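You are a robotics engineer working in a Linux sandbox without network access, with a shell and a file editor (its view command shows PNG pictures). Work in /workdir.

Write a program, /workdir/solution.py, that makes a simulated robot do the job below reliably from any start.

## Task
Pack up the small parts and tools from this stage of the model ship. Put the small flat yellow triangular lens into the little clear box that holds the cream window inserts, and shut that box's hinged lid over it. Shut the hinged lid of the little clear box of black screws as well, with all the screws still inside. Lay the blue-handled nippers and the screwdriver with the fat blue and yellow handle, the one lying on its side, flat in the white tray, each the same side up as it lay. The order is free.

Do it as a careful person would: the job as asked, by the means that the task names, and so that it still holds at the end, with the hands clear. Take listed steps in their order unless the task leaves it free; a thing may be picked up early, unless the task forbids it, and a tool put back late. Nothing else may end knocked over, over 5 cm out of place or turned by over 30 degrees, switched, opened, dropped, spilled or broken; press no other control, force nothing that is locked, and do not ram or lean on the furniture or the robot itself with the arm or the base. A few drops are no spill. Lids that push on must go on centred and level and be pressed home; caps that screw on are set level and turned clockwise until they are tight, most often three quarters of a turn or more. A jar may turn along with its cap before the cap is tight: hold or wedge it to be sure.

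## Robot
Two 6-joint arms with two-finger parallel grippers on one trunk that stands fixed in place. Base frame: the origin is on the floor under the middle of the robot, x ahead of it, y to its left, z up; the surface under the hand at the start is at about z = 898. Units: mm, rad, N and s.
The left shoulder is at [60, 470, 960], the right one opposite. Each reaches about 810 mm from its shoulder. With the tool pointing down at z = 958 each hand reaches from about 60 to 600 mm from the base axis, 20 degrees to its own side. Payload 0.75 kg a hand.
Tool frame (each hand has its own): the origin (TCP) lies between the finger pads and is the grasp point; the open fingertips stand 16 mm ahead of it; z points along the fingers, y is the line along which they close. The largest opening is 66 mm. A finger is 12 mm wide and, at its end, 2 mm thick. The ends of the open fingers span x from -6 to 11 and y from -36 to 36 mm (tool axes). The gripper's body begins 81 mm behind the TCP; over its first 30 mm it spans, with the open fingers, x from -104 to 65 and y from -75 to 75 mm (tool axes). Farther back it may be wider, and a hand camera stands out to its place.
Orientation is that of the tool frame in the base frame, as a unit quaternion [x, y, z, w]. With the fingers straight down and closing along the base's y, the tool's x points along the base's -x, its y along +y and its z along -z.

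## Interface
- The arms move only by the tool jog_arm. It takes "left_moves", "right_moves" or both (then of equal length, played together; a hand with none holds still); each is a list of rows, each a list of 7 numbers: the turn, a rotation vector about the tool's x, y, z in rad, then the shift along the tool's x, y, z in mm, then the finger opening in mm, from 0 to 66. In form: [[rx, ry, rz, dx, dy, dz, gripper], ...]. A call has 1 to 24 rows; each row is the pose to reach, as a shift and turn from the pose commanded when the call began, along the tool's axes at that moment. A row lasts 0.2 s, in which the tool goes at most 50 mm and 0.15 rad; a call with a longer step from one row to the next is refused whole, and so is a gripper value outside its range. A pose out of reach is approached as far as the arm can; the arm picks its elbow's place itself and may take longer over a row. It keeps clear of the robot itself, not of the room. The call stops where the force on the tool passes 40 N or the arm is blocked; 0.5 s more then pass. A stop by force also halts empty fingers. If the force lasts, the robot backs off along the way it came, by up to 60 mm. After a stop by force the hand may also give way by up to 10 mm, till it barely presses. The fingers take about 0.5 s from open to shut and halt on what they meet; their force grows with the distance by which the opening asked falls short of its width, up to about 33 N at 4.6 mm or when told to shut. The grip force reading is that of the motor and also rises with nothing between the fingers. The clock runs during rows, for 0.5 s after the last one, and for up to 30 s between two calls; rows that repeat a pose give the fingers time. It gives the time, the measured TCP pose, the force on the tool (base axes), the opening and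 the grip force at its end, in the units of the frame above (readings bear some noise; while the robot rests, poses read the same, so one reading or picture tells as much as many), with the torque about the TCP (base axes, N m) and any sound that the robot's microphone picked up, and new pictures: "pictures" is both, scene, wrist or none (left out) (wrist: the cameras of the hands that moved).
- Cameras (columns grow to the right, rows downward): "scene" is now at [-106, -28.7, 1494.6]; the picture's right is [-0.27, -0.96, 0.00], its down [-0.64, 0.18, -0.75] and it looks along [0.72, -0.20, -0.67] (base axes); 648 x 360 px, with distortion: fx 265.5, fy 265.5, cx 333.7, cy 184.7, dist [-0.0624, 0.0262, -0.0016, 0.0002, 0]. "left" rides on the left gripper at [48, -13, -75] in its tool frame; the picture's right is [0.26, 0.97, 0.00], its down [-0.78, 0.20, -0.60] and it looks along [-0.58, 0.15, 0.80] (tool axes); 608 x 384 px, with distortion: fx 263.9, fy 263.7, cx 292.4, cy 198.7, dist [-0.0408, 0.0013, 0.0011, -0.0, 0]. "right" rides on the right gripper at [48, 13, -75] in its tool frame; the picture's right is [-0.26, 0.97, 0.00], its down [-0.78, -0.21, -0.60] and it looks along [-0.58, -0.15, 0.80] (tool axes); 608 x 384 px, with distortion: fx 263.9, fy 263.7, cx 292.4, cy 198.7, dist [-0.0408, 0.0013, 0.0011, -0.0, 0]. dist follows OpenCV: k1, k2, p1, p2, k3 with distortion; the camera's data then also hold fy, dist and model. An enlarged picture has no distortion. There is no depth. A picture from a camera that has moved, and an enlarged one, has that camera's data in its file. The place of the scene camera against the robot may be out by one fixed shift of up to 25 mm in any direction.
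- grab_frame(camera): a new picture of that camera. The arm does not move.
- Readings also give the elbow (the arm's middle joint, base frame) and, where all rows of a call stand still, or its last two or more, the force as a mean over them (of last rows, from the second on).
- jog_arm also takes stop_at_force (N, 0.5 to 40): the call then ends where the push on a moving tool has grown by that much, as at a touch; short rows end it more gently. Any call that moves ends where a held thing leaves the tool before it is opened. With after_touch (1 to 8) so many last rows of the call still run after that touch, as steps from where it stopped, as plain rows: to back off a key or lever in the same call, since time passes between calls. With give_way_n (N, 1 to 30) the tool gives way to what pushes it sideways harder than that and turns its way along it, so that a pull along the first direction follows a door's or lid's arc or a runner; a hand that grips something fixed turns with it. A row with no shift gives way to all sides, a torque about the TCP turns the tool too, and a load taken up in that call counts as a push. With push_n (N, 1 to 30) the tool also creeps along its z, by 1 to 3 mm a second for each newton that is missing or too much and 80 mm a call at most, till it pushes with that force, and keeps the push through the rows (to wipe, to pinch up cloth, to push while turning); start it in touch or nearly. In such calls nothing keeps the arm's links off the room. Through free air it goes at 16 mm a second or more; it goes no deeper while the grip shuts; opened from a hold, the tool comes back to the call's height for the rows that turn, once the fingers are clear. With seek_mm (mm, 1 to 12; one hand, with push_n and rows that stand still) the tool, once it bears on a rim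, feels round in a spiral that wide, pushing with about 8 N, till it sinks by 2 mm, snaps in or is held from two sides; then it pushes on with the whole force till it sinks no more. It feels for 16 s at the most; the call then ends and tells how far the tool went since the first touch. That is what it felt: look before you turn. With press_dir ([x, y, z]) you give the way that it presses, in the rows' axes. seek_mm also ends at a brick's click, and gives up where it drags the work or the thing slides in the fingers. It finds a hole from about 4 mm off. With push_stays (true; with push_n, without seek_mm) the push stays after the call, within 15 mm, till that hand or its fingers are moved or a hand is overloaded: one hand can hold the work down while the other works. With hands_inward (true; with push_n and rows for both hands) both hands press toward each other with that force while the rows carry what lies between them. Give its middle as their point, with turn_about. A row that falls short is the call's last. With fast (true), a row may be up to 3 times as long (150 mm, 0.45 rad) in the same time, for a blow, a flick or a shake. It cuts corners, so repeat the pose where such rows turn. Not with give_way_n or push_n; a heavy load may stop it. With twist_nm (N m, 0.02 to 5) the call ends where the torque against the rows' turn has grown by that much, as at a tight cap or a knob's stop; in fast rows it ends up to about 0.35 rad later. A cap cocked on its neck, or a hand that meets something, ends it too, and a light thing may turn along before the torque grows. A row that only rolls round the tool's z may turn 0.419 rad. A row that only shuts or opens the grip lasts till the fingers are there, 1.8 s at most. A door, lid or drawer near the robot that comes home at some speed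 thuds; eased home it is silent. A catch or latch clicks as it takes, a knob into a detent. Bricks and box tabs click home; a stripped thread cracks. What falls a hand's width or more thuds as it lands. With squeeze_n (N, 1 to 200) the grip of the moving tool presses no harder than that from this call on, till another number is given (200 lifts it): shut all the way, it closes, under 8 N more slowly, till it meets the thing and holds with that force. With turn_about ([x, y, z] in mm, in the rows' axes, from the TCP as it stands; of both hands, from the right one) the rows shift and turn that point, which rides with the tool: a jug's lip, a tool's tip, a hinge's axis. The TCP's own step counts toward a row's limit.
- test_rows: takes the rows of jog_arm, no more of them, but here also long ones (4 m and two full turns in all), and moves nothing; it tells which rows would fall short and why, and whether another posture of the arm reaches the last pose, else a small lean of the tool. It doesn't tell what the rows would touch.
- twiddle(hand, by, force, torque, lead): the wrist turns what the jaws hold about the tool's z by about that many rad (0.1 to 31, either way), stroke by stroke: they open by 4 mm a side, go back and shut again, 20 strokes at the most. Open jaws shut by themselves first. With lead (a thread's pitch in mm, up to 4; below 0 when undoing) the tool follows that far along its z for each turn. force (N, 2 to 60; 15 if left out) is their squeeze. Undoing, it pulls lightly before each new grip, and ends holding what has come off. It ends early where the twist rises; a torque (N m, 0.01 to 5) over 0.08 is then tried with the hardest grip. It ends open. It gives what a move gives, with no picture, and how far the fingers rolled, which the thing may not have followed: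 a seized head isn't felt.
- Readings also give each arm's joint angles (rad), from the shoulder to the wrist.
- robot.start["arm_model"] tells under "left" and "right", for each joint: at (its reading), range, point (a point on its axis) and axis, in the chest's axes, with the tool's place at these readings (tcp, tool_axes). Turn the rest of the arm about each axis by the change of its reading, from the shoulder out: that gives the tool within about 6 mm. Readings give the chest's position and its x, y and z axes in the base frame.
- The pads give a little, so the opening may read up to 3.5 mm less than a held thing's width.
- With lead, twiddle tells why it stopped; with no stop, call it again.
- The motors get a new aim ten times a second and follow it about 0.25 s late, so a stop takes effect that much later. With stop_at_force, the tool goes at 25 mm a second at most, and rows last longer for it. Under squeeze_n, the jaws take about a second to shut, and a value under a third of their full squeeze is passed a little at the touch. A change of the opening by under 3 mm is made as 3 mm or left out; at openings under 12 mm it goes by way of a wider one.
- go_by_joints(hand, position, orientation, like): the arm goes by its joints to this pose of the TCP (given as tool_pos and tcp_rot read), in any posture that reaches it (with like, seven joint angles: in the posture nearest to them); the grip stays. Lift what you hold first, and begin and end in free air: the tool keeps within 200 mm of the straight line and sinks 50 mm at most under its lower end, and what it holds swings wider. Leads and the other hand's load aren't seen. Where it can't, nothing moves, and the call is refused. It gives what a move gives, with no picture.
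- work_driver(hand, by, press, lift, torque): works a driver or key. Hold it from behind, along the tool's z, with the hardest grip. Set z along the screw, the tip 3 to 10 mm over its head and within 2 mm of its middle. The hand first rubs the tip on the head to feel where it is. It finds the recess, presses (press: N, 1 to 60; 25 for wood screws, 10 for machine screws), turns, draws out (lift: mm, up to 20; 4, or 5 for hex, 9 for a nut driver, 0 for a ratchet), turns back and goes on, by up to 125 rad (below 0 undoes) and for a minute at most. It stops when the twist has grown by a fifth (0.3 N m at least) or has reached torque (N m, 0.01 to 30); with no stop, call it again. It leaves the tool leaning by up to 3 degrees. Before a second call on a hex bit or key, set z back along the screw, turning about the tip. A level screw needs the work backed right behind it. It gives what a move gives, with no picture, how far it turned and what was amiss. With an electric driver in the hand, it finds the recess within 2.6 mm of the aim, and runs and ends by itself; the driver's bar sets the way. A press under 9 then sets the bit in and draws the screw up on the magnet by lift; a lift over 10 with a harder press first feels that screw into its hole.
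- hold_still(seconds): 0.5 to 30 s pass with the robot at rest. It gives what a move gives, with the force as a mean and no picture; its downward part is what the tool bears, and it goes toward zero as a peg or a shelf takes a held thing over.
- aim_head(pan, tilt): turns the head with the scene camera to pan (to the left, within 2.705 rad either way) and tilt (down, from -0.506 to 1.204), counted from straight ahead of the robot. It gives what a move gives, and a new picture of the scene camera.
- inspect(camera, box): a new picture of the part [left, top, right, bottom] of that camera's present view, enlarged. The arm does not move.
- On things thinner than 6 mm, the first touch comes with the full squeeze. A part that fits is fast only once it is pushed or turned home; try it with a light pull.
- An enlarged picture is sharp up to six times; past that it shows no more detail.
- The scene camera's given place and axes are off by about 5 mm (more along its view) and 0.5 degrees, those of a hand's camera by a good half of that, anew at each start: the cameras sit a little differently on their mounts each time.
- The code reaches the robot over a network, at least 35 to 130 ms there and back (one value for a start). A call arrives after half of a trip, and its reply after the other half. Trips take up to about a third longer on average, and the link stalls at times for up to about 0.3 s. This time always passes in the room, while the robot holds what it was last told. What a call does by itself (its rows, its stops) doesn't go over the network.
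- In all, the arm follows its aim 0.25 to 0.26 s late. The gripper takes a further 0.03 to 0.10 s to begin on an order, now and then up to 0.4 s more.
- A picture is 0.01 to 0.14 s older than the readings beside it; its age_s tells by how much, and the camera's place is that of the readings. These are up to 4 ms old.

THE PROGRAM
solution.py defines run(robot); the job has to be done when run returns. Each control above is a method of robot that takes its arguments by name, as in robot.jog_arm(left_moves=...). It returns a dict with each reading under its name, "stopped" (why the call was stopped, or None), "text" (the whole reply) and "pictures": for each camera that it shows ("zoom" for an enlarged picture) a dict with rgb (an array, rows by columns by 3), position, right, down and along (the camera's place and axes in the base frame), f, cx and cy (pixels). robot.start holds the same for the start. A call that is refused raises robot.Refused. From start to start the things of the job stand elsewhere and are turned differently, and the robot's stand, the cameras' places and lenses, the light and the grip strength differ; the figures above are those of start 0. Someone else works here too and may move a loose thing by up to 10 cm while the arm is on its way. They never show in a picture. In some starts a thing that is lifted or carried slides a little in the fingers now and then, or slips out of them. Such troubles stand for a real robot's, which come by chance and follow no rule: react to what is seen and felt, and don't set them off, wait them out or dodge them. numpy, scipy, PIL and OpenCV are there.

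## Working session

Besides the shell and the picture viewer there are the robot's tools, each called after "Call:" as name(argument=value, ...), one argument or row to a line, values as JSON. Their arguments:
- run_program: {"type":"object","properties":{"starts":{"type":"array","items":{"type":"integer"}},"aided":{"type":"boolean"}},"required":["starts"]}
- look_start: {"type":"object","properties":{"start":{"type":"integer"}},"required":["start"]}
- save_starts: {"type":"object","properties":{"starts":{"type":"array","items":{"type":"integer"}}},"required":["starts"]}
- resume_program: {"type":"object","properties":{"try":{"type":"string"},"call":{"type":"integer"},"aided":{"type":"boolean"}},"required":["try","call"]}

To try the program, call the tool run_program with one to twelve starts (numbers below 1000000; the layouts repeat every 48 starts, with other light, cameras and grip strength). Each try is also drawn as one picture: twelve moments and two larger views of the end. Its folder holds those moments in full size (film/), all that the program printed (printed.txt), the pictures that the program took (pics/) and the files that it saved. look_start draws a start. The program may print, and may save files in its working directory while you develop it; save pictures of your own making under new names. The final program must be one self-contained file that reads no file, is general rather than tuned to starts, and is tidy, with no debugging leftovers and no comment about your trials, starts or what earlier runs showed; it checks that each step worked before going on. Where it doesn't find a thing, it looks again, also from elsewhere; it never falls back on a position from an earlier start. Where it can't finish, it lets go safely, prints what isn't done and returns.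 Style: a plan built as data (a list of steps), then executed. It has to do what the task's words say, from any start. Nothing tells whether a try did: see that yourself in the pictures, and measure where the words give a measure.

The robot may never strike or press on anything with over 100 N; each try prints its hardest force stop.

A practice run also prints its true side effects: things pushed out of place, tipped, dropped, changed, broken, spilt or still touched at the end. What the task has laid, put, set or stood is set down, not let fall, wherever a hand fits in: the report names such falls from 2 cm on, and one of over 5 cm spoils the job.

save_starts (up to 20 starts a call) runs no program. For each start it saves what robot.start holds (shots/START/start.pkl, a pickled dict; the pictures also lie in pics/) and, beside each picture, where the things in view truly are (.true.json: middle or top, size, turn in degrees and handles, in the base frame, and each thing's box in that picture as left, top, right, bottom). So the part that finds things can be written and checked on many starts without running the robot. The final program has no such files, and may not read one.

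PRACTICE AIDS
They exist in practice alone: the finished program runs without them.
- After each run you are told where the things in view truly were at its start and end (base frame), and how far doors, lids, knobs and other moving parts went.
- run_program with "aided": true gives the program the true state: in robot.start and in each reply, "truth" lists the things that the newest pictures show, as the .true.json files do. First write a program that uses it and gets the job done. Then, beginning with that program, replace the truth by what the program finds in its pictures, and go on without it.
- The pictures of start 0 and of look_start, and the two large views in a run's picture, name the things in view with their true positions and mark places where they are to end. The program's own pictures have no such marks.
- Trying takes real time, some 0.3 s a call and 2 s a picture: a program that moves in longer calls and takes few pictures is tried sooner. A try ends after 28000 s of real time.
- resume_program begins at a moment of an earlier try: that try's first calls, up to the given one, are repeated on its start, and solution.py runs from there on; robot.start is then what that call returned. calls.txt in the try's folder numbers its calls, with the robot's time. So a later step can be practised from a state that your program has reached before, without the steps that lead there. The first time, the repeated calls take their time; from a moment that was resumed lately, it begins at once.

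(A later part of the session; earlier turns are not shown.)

Call:
run_program(
  starts=[2,4,5,7,11,14,15,21,22,25,28,29],
)

```text
start 2: the program ran to its end; ended at 364 s after 220 calls; force stops 0; side effects: none; picture: runs/013_start2/film.png
truly, at the start (base frame, mm): yellow lens middle [316.0, 84.0, 898.0], turned 163.0 degrees; window box middle [420.0, 208.0, 905.0], turned 41.0 degrees; window box lid middle [395.0, 237.0, 939.0], turned to 105.0 degrees (shut 0.0, open 150.0); screw box lid middle [427.0, -10.0, 938.0], turned to 105.0 degrees (shut 0.0, open 178.0); sprue nippers middle [510.0, -30.0, 902.0], turned -90.0 degrees; parts tray top [430.0, -160.0, 900.0], turned 0.0 degrees; cross-head screwdriver middle [321.0, -70.0, 910.0], turned -17.0 degrees; window insert middle [400.0, 210.0, 903.0], turned 173.0 degrees; window insert middle [409.0, 197.0, 903.0], turned 144.0 degrees; window insert middle [419.0, 189.0, 903.0], turned -151.0 degrees; small screw middle [373.0, -26.0, 903.0], turned 139.0 degrees; small screw middle [374.0, -19.0, 903.0], turned -78.0 degrees; window insert middle [412.0, 220.0, 903.0], turned 180.0 degrees; small screw middle [382.0, -26.0, 903.0], turned -31.0 degrees; window insert middle [421.0, 207.0, 903.0], turned 130.0 degrees; small screw middle [373.0, -10.0, 903.0], turned 164.0 degrees
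truly, at the end (base frame, mm): yellow lens middle [414.0, 205.0, 905.0], turned -177.0 degrees; window box middle [422.0, 205.0, 905.0], turned 41.0 degrees; window box lid middle [422.0, 205.0, 916.0], turned to -0.0 degrees (shut 0.0, open 150.0); screw box lid middle [383.0, -9.0, 917.0], turned to -0.0 degrees (shut 0.0, open 178.0); sprue nippers middle [427.0, -178.0, 905.0], turned -179.0 degrees; parts tray top [430.0, -161.0, 900.0], turned 0.0 degrees; cross-head screwdriver middle [423.0, -161.0, 915.0], turned -6.0 degrees; port frame screw middle [254.0, -636.0, 913.0], turned to 0.0 degrees (shut 0.0, open 3240.0); metal ship frame middle [335.0, -680.0, 903.0], turned -90.0 degrees; window insert middle [401.0, 208.0, 903.0], turned 174.0 degrees; window insert middle [414.0, 218.0, 903.0], turned 179.0 degrees; window insert middle [424.0, 226.0, 903.0], turned -145.0 degrees; window insert middle [411.0, 195.0, 903.0], turned 144.0 degrees; window insert middle [423.0, 205.0, 903.0], turned 130.0 degrees; window insert middle [435.0, 215.0, 903.0], turned 168.0 degrees; bridge deck middle [348.0, 713.0, 907.0], turned -90.0 degrees
truly, parts that move: window box lid turns from 0 (shut) to 150 (open) degrees: 105 at the start, -0 to 105 on the way, -0 at the end; screw box lid turns from 0 (shut) to 178 (open) degrees: 105 at the start, -0 to 105 on the way, -0 at the end; work light key slides from 0 (shut) to 1 (open) mm: -0 at the start, -0 to -0 on the way, -0 at the end; tweezers leg turns from 0 (shut) to 5 (open) degrees: -0 at the start, -0 to -0 on the way, -0 at the end; nipper handle turns from 0 (shut) to 16 (open) degrees: -0 at the start, -0 to -0 on the way, -0 at the end; port frame screw turns from 0 (shut) to 3240 (open) degrees: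 0 at the start, 0 to 0 on the way, 0 at the end

start 4: the program ran to its end; ended at 456 s after 270 calls; force stops 0; side effects: none; picture: runs/013_start4/film.png
truly, at the start (base frame, mm): yellow lens middle [356.0, 53.0, 898.0], turned -56.0 degrees; window box middle [381.0, 213.0, 905.0], turned -75.0 degrees; window box lid middle [418.0, 223.0, 939.0], turned to 105.0 degrees (shut 0.0, open 150.0); screw box lid middle [427.0, -10.0, 938.0], turned to 105.0 degrees (shut 0.0, open 178.0); sprue nippers middle [479.0, 98.0, 901.0], turned 70.0 degrees; parts tray top [430.0, -160.0, 900.0], turned 0.0 degrees; cross-head screwdriver middle [321.0, -70.0, 910.0], turned -17.0 degrees; window insert middle [364.0, 222.0, 903.0], turned 93.0 degrees; window insert middle [376.0, 227.0, 903.0], turned 28.0 degrees; window insert middle [367.0, 208.0, 903.0], turned 100.0 degrees; window insert middle [391.0, 230.0, 903.0], turned 57.0 degrees; window insert middle [380.0, 212.0, 903.0], turned 14.0 degrees; small screw middle [373.0, -26.0, 903.0], turned 139.0 degrees; window insert middle [372.0, 196.0, 903.0], turned 49.0 degrees; window insert middle [396.0, 215.0, 903.0], turned 64.0 degrees; small screw middle [374.0, -18.0, 903.0], turned -78.0 degrees
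truly, at the end (base frame, mm): yellow lens middle [378.0, 205.0, 905.0], turned -117.0 degrees; window box middle [379.0, 211.0, 905.0], turned -75.0 degrees; window box lid middle [379.0, 211.0, 916.0], turned to -0.0 degrees (shut 0.0, open 150.0); screw box lid middle [385.0, -9.0, 917.0], turned to -0.0 degrees (shut 0.0, open 178.0); sprue nippers middle [430.0, -140.0, 905.0], turned 0.0 degrees; parts tray top [430.0, -160.0, 900.0], turned 0.0 degrees; cross-head screwdriver middle [434.0, -157.0, 914.0], turned 173.0 degrees; port frame screw middle [254.0, -636.0, 913.0], turned to 0.0 degrees (shut 0.0, open 3240.0); window insert middle [362.0, 221.0, 903.0], turned 92.0 degrees; window insert middle [374.0, 226.0, 903.0], turned 28.0 degrees; window insert middle [390.0, 229.0, 903.0], turned 57.0 degrees; window insert middle [366.0, 206.0, 903.0], turned 99.0 degrees; metal ship frame middle [335.0, -680.0, 903.0], turned -90.0 degrees; window insert middle [395.0, 214.0, 903.0], turned 63.0 degrees; window insert middle [371.0, 194.0, 903.0], turned 48.0 degrees; starboard frame screw middle [254.0, -724.0, 913.0], turned to 0.0 degrees (shut 0.0, open 3240.0)
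truly, parts that move: window box lid turns from 0 (shut) to 150 (open) degrees: 105 at the start, -0 to 105 on the way, -0 at the end; screw box lid turns from 0 (shut) to 178 (open) degrees: 105 at the start, -0 to 105 on the way, -0 at the end; nipper handle turns from 0 (shut) to 16 (open) degrees: -0 at the start, -0 to -0 on the way, -0 at the end; tweezers leg turns from 0 (shut) to 5 (open) degrees: -0 at the start, -0 to -0 on the way, -0 at the end; port frame screw turns from 0 (shut) to 3240 (open) degrees: 0 at the start, 0 to 0 on the way, 0 at the end; starboard frame screw turns from 0 (shut) to 3240 (open) degrees: 0 at the start, 0 to 0 on the way, 0 at the end

start 5: the program ran to its end; ended at 406 s after 237 calls; force stops 0; side effects: none; picture: runs/013_start5/film.png
truly, at the start (base frame, mm): yellow lens middle [317.0, 225.0, 898.0], turned 2.0 degrees; window box middle [408.0, 174.0, 905.0], turned 26.0 degrees; window box lid middle [391.0, 209.0, 939.0], turned to 105.0 degrees (shut 0.0, open 150.0); screw box lid middle [426.0, -10.0, 938.0], turned to 105.0 degrees (shut 0.0, open 178.0); sprue nippers middle [497.0, -5.0, 901.0], turned -110.0 degrees; parts tray top [430.0, -160.0, 900.0], turned 0.0 degrees; cross-head screwdriver middle [321.0, -70.0, 910.0], turned -17.0 degrees; window insert middle [389.0, 181.0, 903.0], turned 158.0 degrees; window insert middle [403.0, 188.0, 903.0], turned 165.0 degrees; window insert middle [415.0, 193.0, 903.0], turned -160.0 degrees; window insert middle [395.0, 166.0, 903.0], turned 129.0 degrees; small screw middle [373.0, -26.0, 903.0], turned 138.0 degrees; window insert middle [409.0, 173.0, 903.0], turned 115.0 degrees; small screw middle [374.0, -18.0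, 903.0], turned -79.0 degrees; small screw middle [382.0, -26.0, 903.0], turned -31.0 degrees; small screw middle [373.0, -10.0, 903.0], turned 164.0 degrees
truly, at the end (base frame, mm): yellow lens middle [406.0, 176.0, 905.0], turned 116.0 degrees; window box middle [409.0, 172.0, 905.0], turned 25.0 degrees; window box lid middle [409.0, 172.0, 916.0], turned to -0.0 degrees (shut 0.0, open 150.0); screw box lid middle [385.0, -10.0, 917.0], turned to -0.0 degrees (shut 0.0, open 178.0); sprue nippers middle [429.0, -180.0, 905.0], turned 179.0 degrees; parts tray top [430.0, -160.0, 900.0], turned 0.0 degrees; cross-head screwdriver middle [426.0, -162.0, 914.0], turned -8.0 degrees; port frame screw middle [254.0, -636.0, 913.0], turned to 0.0 degrees (shut 0.0, open 3240.0); metal ship frame middle [335.0, -680.0, 903.0], turned -90.0 degrees; window insert middle [390.0, 180.0, 903.0], turned 158.0 degrees; window insert middle [403.0, 187.0, 903.0], turned 163.0 degrees; bridge deck middle [348.0, 713.0, 907.0], turned -90.0 degrees; window insert middle [416.0, 192.0, 903.0], turned -161.0 degrees; model holder stand middle [560.0, -442.0, 930.0], turned -90.0 degrees; window insert middle [396.0, 165.0, 903.0], turned 129.0 degrees; window insert middle [410.0, 171.0, 903.0], turned 114.0 degrees
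truly, parts that move: window box lid turns from 0 (shut) to 150 (open) degrees: 105 at the start, -0 to 105 on the way, -0 at the end; screw box lid turns from 0 (shut) to 178 (open) degrees: 105 at the start, -0 to 105 on the way, -0 at the end; nipper handle turns from 0 (shut) to 16 (open) degrees: -0 at the start, -0 to -0 on the way, -0 at the end; port frame screw turns from 0 (shut) to 3240 (open) degrees: 0 at the start, 0 to 0 on the way, 0 at the end

start 7: the program ran to its end; ended at 425 s after 266 calls; force stops 0; side effects: none; picture: runs/013_start7/film.png
truly, at the start (base frame, mm): window box middle [452.0, 150.0, 905.0], turned -42.0 degrees; window box lid middle [478.0, 179.0, 939.0], turned to 105.0 degrees (shut 0.0, open 150.0); screw box lid middle [477.0, -110.0, 938.0], turned to 105.0 degrees (shut 0.0, open 178.0); sprue nippers middle [560.0, -130.0, 902.0], turned -90.0 degrees; parts tray top [480.0, -260.0, 900.0], turned 0.0 degrees; cross-head screwdriver middle [371.0, -170.0, 910.0], turned -17.0 degrees; screw box middle [440.0, -110.0, 905.0], turned -90.0 degrees; window insert middle [433.0, 148.0, 903.0], turned 126.0 degrees; window insert middle [443.0, 138.0, 903.0], turned 132.0 degrees; window insert middle [440.0, 159.0, 903.0], turned 61.0 degrees; parts tray middle [480.0, -260.0, 907.0], turned 0.0 degrees; window insert middle [451.0, 149.0, 903.0], turned 47.0 degrees; window insert middle [454.0, 131.0, 903.0], turned 81.0 degrees; window insert middle [451.0, 170.0, 903.0], turned 90.0 degrees; window insert middle [462.0, 139.0, 903.0], turned 85.0 degrees; nipper handle middle [515.0, -139.0, 901.0], turned to -0.0 degrees (shut 0.0, open 16.0)
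truly, at the end (base frame, mm): yellow lens middle [447.0, 149.0, 905.0], turned 94.0 degrees; window box middle [451.0, 147.0, 905.0], turned -42.0 degrees; window box lid middle [451.0, 147.0, 916.0], turned to -0.0 degrees (shut 0.0, open 150.0); screw box lid middle [437.0, -110.0, 917.0], turned to -0.0 degrees (shut 0.0, open 178.0); sprue nippers middle [479.0, -279.0, 905.0], turned -179.0 degrees; parts tray top [479.0, -261.0, 900.0], turned 0.0 degrees; cross-head screwdriver middle [475.0, -261.0, 915.0], turned -11.0 degrees; bridge deck middle [398.0, 613.0, 907.0], turned -90.0 degrees; parts tray middle [479.0, -261.0, 907.0], turned 0.0 degrees; nipper handle middle [469.0, -233.0, 905.0], turned to -0.0 degrees (shut 0.0, open 16.0); window insert middle [451.0, 167.0, 903.0], turned 90.0 degrees; window insert middle [439.0, 157.0, 903.0], turned 61.0 degrees; window insert middle [432.0, 145.0, 903.0], turned 126.0 degrees; water bottle cap middle [400.0, 810.0, 1051.0], turned -90.0 degrees; window insert middle [463.0, 157.0, 903.0], turned 97.0 degrees; window insert middle [443.0, 136.0, 903.0], turned 133.0 degrees
truly, parts that move: window box lid turns from 0 (shut) to 150 (open) degrees: 105 at the start, -0 to 105 on the way, -0 at the end; screw box lid turns from 0 (shut) to 178 (open) degrees: 105 at the start, -0 to 105 on the way, -0 at the end; nipper handle turns from 0 (shut) to 16 (open) degrees: -0 at the start, -0 to -0 on the way, -0 at the end; tweezers leg turns from 0 (shut) to 5 (open) degrees: -0 at the start, -0 to -0 on the way, -0 at the end; remote number 7 key slides from 0 (shut) to 1 (open) mm: -0 at the start, -0 to -0 on the way, -0 at the end; remote number 8 key slides from 0 (shut) to 1 (open) mm: -0 at the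 start, -0 to -0 on the way, -0 at the end; remote number 9 key slides from 0 (shut) to 1 (open) mm: -0 at the start, -0 to -0 on the way, -0 at the end

start 11: the program ran to its end; ended at 566 s after 342 calls; force stops 0; side effects: none; picture: runs/013_start11/film.png
truly, at the start (base frame, mm): yellow lens middle [303.0, 162.0, 898.0], turned 23.0 degrees; window box middle [442.0, -14.0, 905.0], turned 28.0 degrees; window box lid middle [424.0, 20.0, 939.0], turned to 105.0 degrees (shut 0.0, open 150.0); screw box lid middle [477.0, -110.0, 938.0], turned to 105.0 degrees (shut 0.0, open 178.0); sprue nippers middle [532.0, 27.0, 901.0], turned 82.0 degrees; parts tray top [480.0, -260.0, 900.0], turned 0.0 degrees; cross-head screwdriver middle [371.0, -170.0, 910.0], turned -17.0 degrees; parts tray middle [480.0, -260.0, 907.0], turned 0.0 degrees; screw box middle [440.0, -110.0, 905.0], turned -90.0 degrees; window insert middle [423.0, -8.0, 903.0], turned 161.0 degrees; window insert middle [436.0, 0.0, 903.0], turned 167.0 degrees; window insert middle [429.0, -22.0, 903.0], turned 132.0 degrees; window insert middle [448.0, 5.0, 903.0], turned -158.0 degrees; window insert middle [443.0, -15.0, 903.0], turned 117.0 degrees; window insert middle [437.0, -33.0, 903.0], turned -164.0 degrees; window insert middle [456.0, -8.0, 903.0], turned 156.0 degrees
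truly, at the end (base frame, mm): yellow lens middle [443.0, -18.0, 905.0], turned 75.0 degrees; window box middle [444.0, -17.0, 905.0], turned 28.0 degrees; window box lid middle [444.0, -17.0, 916.0], turned to -0.0 degrees (shut 0.0, open 150.0); screw box lid middle [437.0, -109.0, 917.0], turned to -0.0 degrees (shut 0.0, open 178.0); sprue nippers middle [480.0, -242.0, 905.0], turned 0.0 degrees; parts tray top [479.0, -262.0, 900.0], turned 0.0 degrees; cross-head screwdriver middle [484.0, -265.0, 914.0], turned -174.0 degrees; bridge deck middle [398.0, 613.0, 907.0], turned -90.0 degrees; nipper handle middle [489.0, -287.0, 905.0], turned to -0.0 degrees (shut 0.0, open 16.0); parts tray middle [479.0, -262.0, 907.0], turned 0.0 degrees; small screw middle [421.0, -125.0, 903.0], turned 140.0 degrees; small screw middle [430.0, -126.0, 903.0], turned -29.0 degrees; white charging plug middle [576.0, 469.0, 900.0], turned 180.0 degrees; small screw middle [438.0, -126.0, 903.0], turned -59.0 degrees; small screw middle [429.0, -117.0, 903.0], turned 149.0 degrees; model holder stand middle [610.0, -542.0, 930.0], turned -90.0 degrees
truly, parts that move: window box lid turns from 0 (shut) to 150 (open) degrees: 105 at the start, -0 to 105.1 on the way, -0 at the end; screw box lid turns from 0 (shut) to 178 (open) degrees: 105 at the start, -0 to 105 on the way, -0 at the end; work light key slides from 0 (shut) to 1 (open) mm: -0 at the start, -0 to -0 on the way, -0 at the end; nipper handle turns from 0 (shut) to 16 (open) degrees: -0 at the start, -0 to -0 on the way, -0 at the end; tweezers leg turns from 0 (shut) to 5 (open) degrees: -0 at the start, -0 to -0 on the way, -0 at the end
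shut the box of inserts: the lid of the box of window inserts didn't click

start 14: the program ran to its end; ended at 388 s after 259 calls; force stops 0; side effects: none; picture: runs/013_start14/film.png
truly, at the start (base frame, mm): yellow lens middle [258.0, 75.0, 898.0], turned 76.0 degrees; window box middle [446.0, 39.0, 905.0], turned -98.0 degrees; window box lid middle [484.0, 34.0, 939.0], turned to 105.0 degrees (shut 0.0, open 150.0); screw box lid middle [427.0, -110.0, 938.0], turned to 105.0 degrees (shut 0.0, open 178.0); sprue nippers middle [478.0, -37.0, 902.0], turned 2.0 degrees; parts tray top [430.0, -260.0, 900.0], turned 0.0 degrees; cross-head screwdriver middle [321.0, -170.0, 910.0], turned -17.0 degrees; screw box middle [390.0, -110.0, 905.0], turned -90.0 degrees; window insert middle [431.0, 40.0, 903.0], turned 77.0 degrees; window insert middle [434.0, 54.0, 903.0], turned 70.0 degrees; parts tray middle [430.0, -260.0, 907.0], turned 0.0 degrees; window insert middle [431.0, 26.0, 903.0], turned 26.0 degrees; window insert middle [444.0, 39.0, 903.0], turned -9.0 degrees; window insert middle [447.0, 54.0, 903.0], turned 6.0 degrees; window insert middle [442.0, 24.0, 903.0], turned 30.0 degrees; window insert middle [458.0, 23.0, 903.0], turned 76.0 degrees
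truly, at the end (base frame, mm): yellow lens middle [436.0, 45.0, 905.0], turned 140.0 degrees; window box middle [443.0, 39.0, 905.0], turned -97.0 degrees; window box lid middle [443.0, 39.0, 916.0], turned to -0.0 degrees (shut 0.0, open 150.0); screw box lid middle [389.0, -109.0, 917.0], turned to -0.0 degrees (shut 0.0, open 178.0); sprue nippers middle [429.0, -240.0, 905.0], turned 1.0 degrees; parts tray top [430.0, -260.0, 900.0], turned 0.0 degrees; cross-head screwdriver middle [435.0, -264.0, 914.0], turned -173.0 degrees; bridge deck middle [348.0, 613.0, 907.0], turned -90.0 degrees; nipper handle middle [439.0, -286.0, 905.0], turned to -0.0 degrees (shut 0.0, open 16.0); parts tray middle [430.0, -260.0, 907.0], turned 0.0 degrees; white charging plug middle [526.0, 469.0, 900.0], turned 180.0 degrees; pipette middle [543.0, 408.0, 905.0], turned 8.0 degrees; model holder stand middle [560.0, -542.0, 930.0], turned -90.0 degrees; small screw middle [373.0, -125.0, 903.0], turned 139.0 degrees; small screw middle [382.0, -125.0, 903.0], turned -30.0 degrees; small screw middle [373.0, -118.0, 903.0], turned -77.0 degrees
truly, parts that move: window box lid turns from 0 (shut) to 150 (open) degrees: 105 at the start, -0 to 105 on the way, -0 at the end; screw box lid turns from 0 (shut) to 178 (open) degrees: 105 at the start, -0 to 105 on the way, -0 at the end; nipper handle turns from 0 (shut) to 16 (open) degrees: -0 at the start, -0 to -0 on the way, -0 at the end; work light key slides from 0 (shut) to 1 (open) mm: -0 at the start, -0 to -0 on the way, -0 at the end; lamp remote key slides from 0 (shut) to 1 (open) mm: -0 at the start, -0 to -0 on the way, -0 at the end; tweezers leg turns from 0 (shut) to 5 (open) degrees: -0 at the start, -0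 to -0 on the way, -0 at the end

start 15: the program ran to its end; ended at 401 s after 244 calls; force stops 0; side effects: none; picture: runs/013_start15/film.png
truly, at the start (base frame, mm): yellow lens middle [232.0, 155.0, 898.0], turned -40.0 degrees; window box middle [428.0, 136.0, 905.0], turned 0.0 degrees; window box lid middle [428.0, 174.0, 939.0], turned to 105.0 degrees (shut 0.0, open 150.0); screw box lid middle [427.0, -10.0, 938.0], turned to 105.0 degrees (shut 0.0, open 178.0); sprue nippers middle [482.0, -9.0, 901.0], turned -94.0 degrees; parts tray top [430.0, -160.0, 900.0], turned 0.0 degrees; cross-head screwdriver middle [321.0, -70.0, 910.0], turned -17.0 degrees; window insert middle [414.0, 151.0, 903.0], turned 132.0 degrees; window insert middle [413.0, 135.0, 903.0], turned 103.0 degrees; window insert middle [415.0, 122.0, 903.0], turned 167.0 degrees; screw box middle [390.0, -10.0, 905.0], turned -90.0 degrees; window insert middle [430.0, 151.0, 903.0], turned 138.0 degrees; window insert middle [428.0, 134.0, 903.0], turned 88.0 degrees; window insert middle [429.0, 122.0, 903.0], turned 174.0 degrees; window insert middle [443.0, 150.0, 903.0], turned 173.0 degrees; window insert middle [443.0, 134.0, 903.0], turned 127.0 degrees
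truly, at the end (base frame, mm): yellow lens middle [435.0, 131.0, 905.0], turned -42.0 degrees; window box middle [430.0, 132.0, 905.0], turned 0.0 degrees; window box lid middle [430.0, 132.0, 916.0], turned to -0.0 degrees (shut 0.0, open 150.0); screw box lid middle [384.0, -10.0, 917.0], turned to -0.0 degrees (shut 0.0, open 178.0); sprue nippers middle [429.0, -181.0, 905.0], turned 180.0 degrees; parts tray top [429.0, -162.0, 900.0], turned 0.0 degrees; cross-head screwdriver middle [427.0, -163.0, 914.0], turned -7.0 degrees; port frame screw middle [254.0, -636.0, 913.0], turned to 0.0 degrees (shut 0.0, open 3240.0); metal ship frame middle [335.0, -680.0, 903.0], turned -90.0 degrees; bridge deck middle [348.0, 713.0, 907.0], turned -90.0 degrees; model holder stand middle [560.0, -442.0, 930.0], turned -90.0 degrees; parts tray middle [429.0, -162.0, 907.0], turned 0.0 degrees; pipette middle [543.0, 508.0, 905.0], turned 8.0 degrees; nipper handle middle [420.0, -135.0, 905.0], turned to -0.0 degrees (shut 0.0, open 16.0); white charging plug middle [526.0, 569.0, 900.0], turned 180.0 degrees; black pigment tub middle [534.0, -589.0, 922.0], turned -90.0 degrees
truly, parts that move: window box lid turns from 0 (shut) to 150 (open) degrees: 105 at the start, -0 to 105 on the way, -0 at the end; screw box lid turns from 0 (shut) to 178 (open) degrees: 105 at the start, -0 to 105 on the way, -0 at the end; nipper handle turns from 0 (shut) to 16 (open) degrees: -0 at the start, -0 to -0 on the way, -0 at the end; work light key slides from 0 (shut) to 1 (open) mm: -0 at the start, -0 to -0 on the way, -0 at the end; port frame screw turns from 0 (shut) to 3240 (open) degrees: 0 at the start, 0 to 0 on the way, 0 at the end

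start 21: the program ran to its end; ended at 461 s after 266 calls; force stops 0; side effects: none; picture: runs/013_start21/film.png
truly, at the start (base frame, mm): yellow lens middle [305.0, 107.0, 898.0], turned -95.0 degrees; window box middle [370.0, 153.0, 905.0], turned -116.0 degrees; window box lid middle [405.0, 136.0, 939.0], turned to 105.0 degrees (shut 0.0, open 150.0); screw box lid middle [477.0, -10.0, 938.0], turned to 105.0 degrees (shut 0.0, open 178.0); sprue nippers middle [544.0, 38.0, 902.0], turned 91.0 degrees; parts tray top [480.0, -160.0, 900.0], turned 0.0 degrees; cross-head screwdriver middle [371.0, -70.0, 910.0], turned -17.0 degrees; window insert middle [356.0, 158.0, 903.0], turned 59.0 degrees; window insert middle [363.0, 171.0, 903.0], turned 52.0 degrees; window insert middle [352.0, 146.0, 903.0], turned 8.0 degrees; window insert middle [368.0, 153.0, 903.0], turned -27.0 degrees; window insert middle [375.0, 167.0, 903.0], turned -13.0 degrees; window insert middle [362.0, 140.0, 903.0], turned 12.0 degrees; window insert middle [389.0, 159.0, 903.0], turned 16.0 degrees; window insert middle [383.0, 145.0, 903.0], turned 23.0 degrees; window insert middle [376.0, 134.0, 903.0], turned 58.0 degrees
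truly, at the end (base frame, mm): yellow lens middle [365.0, 148.0, 905.0], turned -148.0 degrees; window box middle [368.0, 153.0, 905.0], turned -116.0 degrees; window box lid middle [369.0, 153.0, 916.0], turned to -0.0 degrees (shut 0.0, open 150.0); screw box lid middle [435.0, -11.0, 917.0], turned to -0.0 degrees (shut 0.0, open 178.0); sprue nippers middle [480.0, -140.0, 905.0], turned 1.0 degrees; parts tray top [480.0, -160.0, 900.0], turned 0.0 degrees; cross-head screwdriver middle [484.0, -163.0, 914.0], turned -174.0 degrees; window insert middle [362.0, 171.0, 903.0], turned 51.0 degrees; metal ship frame middle [385.0, -680.0, 903.0], turned -90.0 degrees; window insert middle [355.0, 158.0, 903.0], turned 58.0 degrees; window insert middle [374.0, 167.0, 903.0], turned -13.0 degrees; window insert middle [351.0, 146.0, 903.0], turned 7.0 degrees; window insert middle [388.0, 159.0, 903.0], turned 16.0 degrees; window insert middle [361.0, 140.0, 903.0], turned 11.0 degrees; window insert middle [382.0, 145.0, 903.0], turned 22.0 degrees; bridge deck middle [398.0, 713.0, 907.0], turned -90.0 degrees
truly, parts that move: window box lid turns from 0 (shut) to 150 (open) degrees: 105 at the start, -0 to 105 on the way, -0 at the end; screw box lid turns from 0 (shut) to 178 (open) degrees: 105 at the start, -0 to 105 on the way, -0 at the end; nipper handle turns from 0 (shut) to 16 (open) degrees: -0 at the start, -0 to -0 on the way, -0 at the end

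start 22: the program ran to its end; ended at 373 s after 223 calls; force stops 0; side effects: none; picture: runs/013_start22/film.png
truly, at the start (base frame, mm): yellow lens middle [494.0, 10.0, 898.0], turned -98.0 degrees; window box middle [372.0, 153.0, 905.0], turned -68.0 degrees; window box lid middle [408.0, 167.0, 939.0], turned to 105.0 degrees (shut 0.0, open 150.0); screw box lid middle [477.0, -60.0, 938.0], turned to 105.0 degrees (shut 0.0, open 178.0); sprue nippers middle [560.0, -80.0, 902.0], turned -90.0 degrees; parts tray top [480.0, -210.0, 900.0], turned 0.0 degrees; cross-head screwdriver middle [371.0, -120.0, 910.0], turned -17.0 degrees; window insert middle [359.0, 146.0, 903.0], turned 107.0 degrees; window insert middle [365.0, 135.0, 903.0], turned 56.0 degrees; window insert middle [354.0, 160.0, 903.0], turned 100.0 degrees; window insert middle [376.0, 138.0, 903.0], turned 60.0 degrees; window insert middle [371.0, 152.0, 903.0], turned 21.0 degrees; window insert middle [365.0, 167.0, 903.0], turned 35.0 degrees; screw box middle [440.0, -60.0, 905.0], turned -90.0 degrees; window insert middle [390.0, 145.0, 903.0], turned 106.0 degrees; window insert middle [387.0, 157.0, 903.0], turned 71.0 degrees
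truly, at the end (base frame, mm): yellow lens middle [366.0, 153.0, 905.0], turned -53.0 degrees; window box middle [370.0, 151.0, 905.0], turned -68.0 degrees; window box lid middle [370.0, 151.0, 916.0], turned to -0.0 degrees (shut 0.0, open 150.0); screw box lid middle [437.0, -60.0, 917.0], turned to -0.0 degrees (shut 0.0, open 178.0); sprue nippers middle [478.0, -227.0, 905.0], turned -180.0 degrees; parts tray top [480.0, -210.0, 900.0], turned 0.0 degrees; cross-head screwdriver middle [475.0, -210.0, 914.0], turned -6.0 degrees; bridge deck middle [398.0, 663.0, 907.0], turned -90.0 degrees; window insert middle [363.0, 165.0, 903.0], turned 35.0 degrees; window insert middle [352.0, 158.0, 903.0], turned 100.0 degrees; window insert middle [378.0, 170.0, 903.0], turned 64.0 degrees; window insert middle [357.0, 145.0, 903.0], turned 106.0 degrees; window insert middle [369.0, 150.0, 903.0], turned 21.0 degrees; window insert middle [385.0, 155.0, 903.0], turned 70.0 degrees; window insert middle [363.0, 133.0, 903.0], turned 55.0 degrees; window insert middle [374.0, 136.0, 903.0], turned 59.0 degrees
truly, parts that move: window box lid turns from 0 (shut) to 150 (open) degrees: 105 at the start, -0 to 105 on the way, -0 at the end; screw box lid turns from 0 (shut) to 178 (open) degrees: 105 at the start, -0 to 105 on the way, -0 at the end; nipper handle turns from 0 (shut) to 16 (open) degrees: -0 at the start, -0 to -0 on the way, -0 at the end; tweezers leg turns from 0 (shut) to 5 (open) degrees: -0 at the start, -0 to -0 on the way, -0 at the end; work light key slides from 0 (shut) to 1 (open) mm: -0 at the start, -0 to -0 on the way, -0 at the end

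start 25: the program ran to its end; ended at 424 s after 260 calls; force stops 0; side effects: none; picture: runs/013_start25/film.png
truly, at the start (base frame, mm): window box middle [460.0, 45.0, 905.0], turned 19.0 degrees; window box lid middle [448.0, 81.0, 939.0], turned to 105.0 degrees (shut 0.0, open 150.0); screw box lid middle [527.0, -110.0, 938.0], turned to 105.0 degrees (shut 0.0, open 178.0); sprue nippers middle [610.0, -130.0, 902.0], turned -90.0 degrees; parts tray top [530.0, -260.0, 900.0], turned 0.0 degrees; cross-head screwdriver middle [421.0, -170.0, 910.0], turned -17.0 degrees; water bottle cap middle [450.0, 810.0, 1051.0], turned -90.0 degrees; water bottle middle [450.0, 810.0, 976.0], turned -90.0 degrees; bridge deck middle [448.0, 613.0, 907.0], turned -90.0 degrees; screw box middle [490.0, -110.0, 905.0], turned -90.0 degrees; rinsing glass middle [590.0, 810.0, 938.0], turned -90.0 degrees; parts tray middle [530.0, -260.0, 907.0], turned 0.0 degrees; nipper handle middle [564.0, -140.0, 901.0], turned to -0.0 degrees (shut 0.0, open 16.0); small camera middle [707.0, 544.0, 922.0], turned -148.0 degrees; strip of black tape middle [649.0, -261.0, 900.0], turned -90.0 degrees; paint drawer middle [507.0, 770.0, 698.0], slid to 0.0 (shut 0.0, open 330.0)
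truly, at the end (base frame, mm): yellow lens middle [467.0, 35.0, 905.0], turned -142.0 degrees; window box middle [461.0, 40.0, 905.0], turned 18.0 degrees; window box lid middle [461.0, 40.0, 916.0], turned to -0.0 degrees (shut 0.0, open 150.0); screw box lid middle [490.0, -104.0, 917.0], turned to -0.0 degrees (shut 0.0, open 178.0); sprue nippers middle [527.0, -281.0, 905.0], turned -179.0 degrees; parts tray top [529.0, -263.0, 900.0], turned 0.0 degrees; cross-head screwdriver middle [521.0, -264.0, 914.0], turned -5.0 degrees; bridge deck middle [448.0, 613.0, 907.0], turned -90.0 degrees; parts tray middle [529.0, -263.0, 907.0], turned 0.0 degrees; nipper handle middle [516.0, -235.0, 905.0], turned to -0.0 degrees (shut 0.0, open 16.0)
truly, parts that move: window box lid turns from 0 (shut) to 150 (open) degrees: 105 at the start, -0 to 105 on the way, -0 at the end; screw box lid turns from 0 (shut) to 178 (open) degrees: 105 at the start, -0 to 105 on the way, -0 at the end; nipper handle turns from 0 (shut) to 16 (open) degrees: -0 at the start, -0 to -0 on the way, -0 at the end; paint drawer slides from 0 (shut) to 330 (open) mm: 0 at the start, 0 to 0 on the way, 0 at the end; work light key slides from 0 (shut) to 1 (open) mm: -0 at the start, -0 to -0 on the way, -0 at the end; tweezers leg turns from 0 (shut) to 5 (open) degrees: -0 at the start, -0 to -0 on the way, -0 at the end
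shut the box of screws: the lid of the box of screws didn't click

start 28: the program ran to its end; ended at 542 s after 349 calls; force stops 0; side effects: none; picture: runs/013_start28/film.png
truly, at the start (base frame, mm): yellow lens middle [398.0, 251.0, 898.0], turned -95.0 degrees; window box middle [350.0, 136.0, 905.0], turned 112.0 degrees; window box lid middle [314.0, 122.0, 939.0], turned to 105.0 degrees (shut 0.0, open 150.0); screw box lid middle [427.0, -10.0, 938.0], turned to 105.0 degrees (shut 0.0, open 178.0); sprue nippers middle [494.0, 6.0, 903.0], turned 115.0 degrees; parts tray top [430.0, -160.0, 900.0], turned 0.0 degrees; cross-head screwdriver middle [321.0, -70.0, 910.0], turned -17.0 degrees; small screw middle [373.0, -26.0, 903.0], turned 139.0 degrees; small screw middle [374.0, -19.0, 903.0], turned -78.0 degrees; small screw middle [373.0, -10.0, 903.0], turned 164.0 degrees; small screw middle [382.0, -26.0, 903.0], turned -31.0 degrees; small screw middle [381.0, -18.0, 903.0], turned 148.0 degrees; small screw middle [390.0, -27.0, 903.0], turned -60.0 degrees; screw box middle [390.0, -10.0, 905.0], turned -90.0 degrees; window insert middle [332.0, 144.0, 903.0], turned -74.0 degrees; window insert middle [346.0, 151.0, 903.0], turned -120.0 degrees
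truly, at the end (base frame, mm): window box middle [350.0, 136.0, 905.0], turned 112.0 degrees; window box lid middle [314.0, 122.0, 939.0], turned to 105.0 degrees (shut 0.0, open 150.0); screw box lid middle [388.0, -9.0, 917.0], turned to -0.0 degrees (shut 0.0, open 178.0); sprue nippers middle [431.0, -138.0, 905.0], turned 1.0 degrees; parts tray top [431.0, -157.0, 900.0], turned 0.0 degrees; cross-head screwdriver middle [436.0, -161.0, 915.0], turned -173.0 degrees; metal ship frame middle [335.0, -680.0, 903.0], turned -90.0 degrees; bridge deck middle [348.0, 713.0, 907.0], turned -90.0 degrees; model holder stand middle [560.0, -442.0, 930.0], turned -90.0 degrees; nipper handle middle [442.0, -183.0, 905.0], turned to -0.0 degrees (shut 0.0, open 16.0); pipette middle [543.0, 508.0, 905.0], turned 8.0 degrees; cable clip middle [557.0, 405.0, 906.0], turned -62.0 degrees; parts tray middle [431.0, -157.0, 907.0], turned 0.0 degrees; white charging plug middle [527.0, 569.0, 900.0], turned 180.0 degrees; black pigment tub middle [534.0, -589.0, 922.0], turned -90.0 degrees; mixing cup middle [581.0, 490.0, 920.0], turned -50.0 degrees
truly, parts that move: window box lid turns from 0 (shut) to 150 (open) degrees: 105 at the start, 105 to 105 on the way, 105 at the end; screw box lid turns from 0 (shut) to 178 (open) degrees: 105 at the start, -0 to 105 on the way, -0 at the end; nipper handle turns from 0 (shut) to 16 (open) degrees: -0 at the start, -0 to -0 on the way, -0 at the end
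put the lens in the box of inserts: the yellow lens isn't where it was
put the lens in the box of inserts: the yellow lens isn't where it was
put the lens in the box of inserts: the yellow lens isn't where it was
put the lens in the box of inserts: the yellow lens isn't where it was
not done: put the lens in the box of inserts
not done: shut the box of inserts

start 29: the program ran to its end; ended at 443 s after 308 calls; force stops 0; side effects: none; picture: runs/013_start29/film.png
truly, at the start (base frame, mm): yellow lens middle [244.0, 115.0, 898.0], turned 55.0 degrees; window box middle [487.0, 39.0, 905.0], turned -116.0 degrees; window box lid middle [522.0, 22.0, 939.0], turned to 105.0 degrees (shut 0.0, open 150.0); screw box lid middle [427.0, -110.0, 938.0], turned to 105.0 degrees (shut 0.0, open 178.0); sprue nippers middle [499.0, -91.0, 903.0], turned 107.0 degrees; parts tray top [430.0, -260.0, 900.0], turned 0.0 degrees; cross-head screwdriver middle [321.0, -170.0, 910.0], turned -17.0 degrees; screw box middle [390.0, -110.0, 905.0], turned -90.0 degrees; window insert middle [469.0, 32.0, 903.0], turned 8.0 degrees; window insert middle [473.0, 44.0, 903.0], turned 59.0 degrees; window insert middle [480.0, 57.0, 903.0], turned 52.0 degrees; window insert middle [479.0, 26.0, 903.0], turned 11.0 degrees; window insert middle [485.0, 39.0, 903.0], turned -27.0 degrees; parts tray middle [430.0, -260.0, 907.0], turned 0.0 degrees; window insert middle [493.0, 53.0, 903.0], turned -13.0 degrees; window insert middle [493.0, 20.0, 903.0], turned 58.0 degrees
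truly, at the end (base frame, mm): window box middle [487.0, 39.0, 905.0], turned -116.0 degrees; window box lid middle [522.0, 22.0, 939.0], turned to 105.0 degrees (shut 0.0, open 150.0); screw box lid middle [388.0, -110.0, 917.0], turned to -0.0 degrees (shut 0.0, open 178.0); sprue nippers middle [429.0, -238.0, 905.0], turned 0.0 degrees; parts tray top [430.0, -260.0, 900.0], turned 0.0 degrees; cross-head screwdriver middle [435.0, -261.0, 914.0], turned -174.0 degrees; bridge deck middle [348.0, 613.0, 907.0], turned -90.0 degrees; nipper handle middle [439.0, -284.0, 905.0], turned to -0.0 degrees (shut 0.0, open 16.0); parts tray middle [430.0, -260.0, 907.0], turned 0.0 degrees; model holder stand middle [560.0, -542.0, 930.0], turned -90.0 degrees; small screw middle [372.0, -126.0, 903.0], turned 139.0 degrees; small screw middle [381.0, -126.0, 903.0], turned -30.0 degrees; small screw middle [389.0, -127.0, 903.0], turned -60.0 degrees; water bottle cap middle [350.0, 810.0, 1051.0], turned -90.0 degrees; small screw middle [380.0, -118.0, 903.0], turned 148.0 degrees; small screw middle [380.0, -110.0, 903.0], turned 130.0 degrees
truly, parts that move: window box lid turns from 0 (shut) to 150 (open) degrees: 105 at the start, 105 to 105 on the way, 105 at the end; screw box lid turns from 0 (shut) to 178 (open) degrees: 105 at the start, -0 to 105 on the way, -0 at the end; nipper handle turns from 0 (shut) to 16 (open) degrees: -0 at the start, -0 to -0 on the way, -0 at the end; work light key slides from 0 (shut) to 1 (open) mm: -0 at the start, -0 to -0 on the way, -0 at the end; lamp remote key slides from 0 (shut) to 1 (open) mm: -0 at the start, -0 to -0 on the way, -0 at the end; tweezers leg turns from 0 (shut) to 5 (open) degrees: -0 at the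 start, -0 to -0 on the way, -0 at the end
put the lens in the box of inserts: the yellow lens isn't where it was
put the lens in the box of inserts: the left hand was held up: stopped in row 8 (left hand): the held thing left the tool; the commanded pose is now the measured one
put the lens in the box of inserts: no hand can take the yellow lens to the box of window inserts
put the lens in the box of inserts: no hand can take the yellow lens to the box of window inserts
put the lens in the box of inserts: no hand can take the yellow lens to the box of window inserts
not done: put the lens in the box of inserts
not done: shut the box of inserts
```

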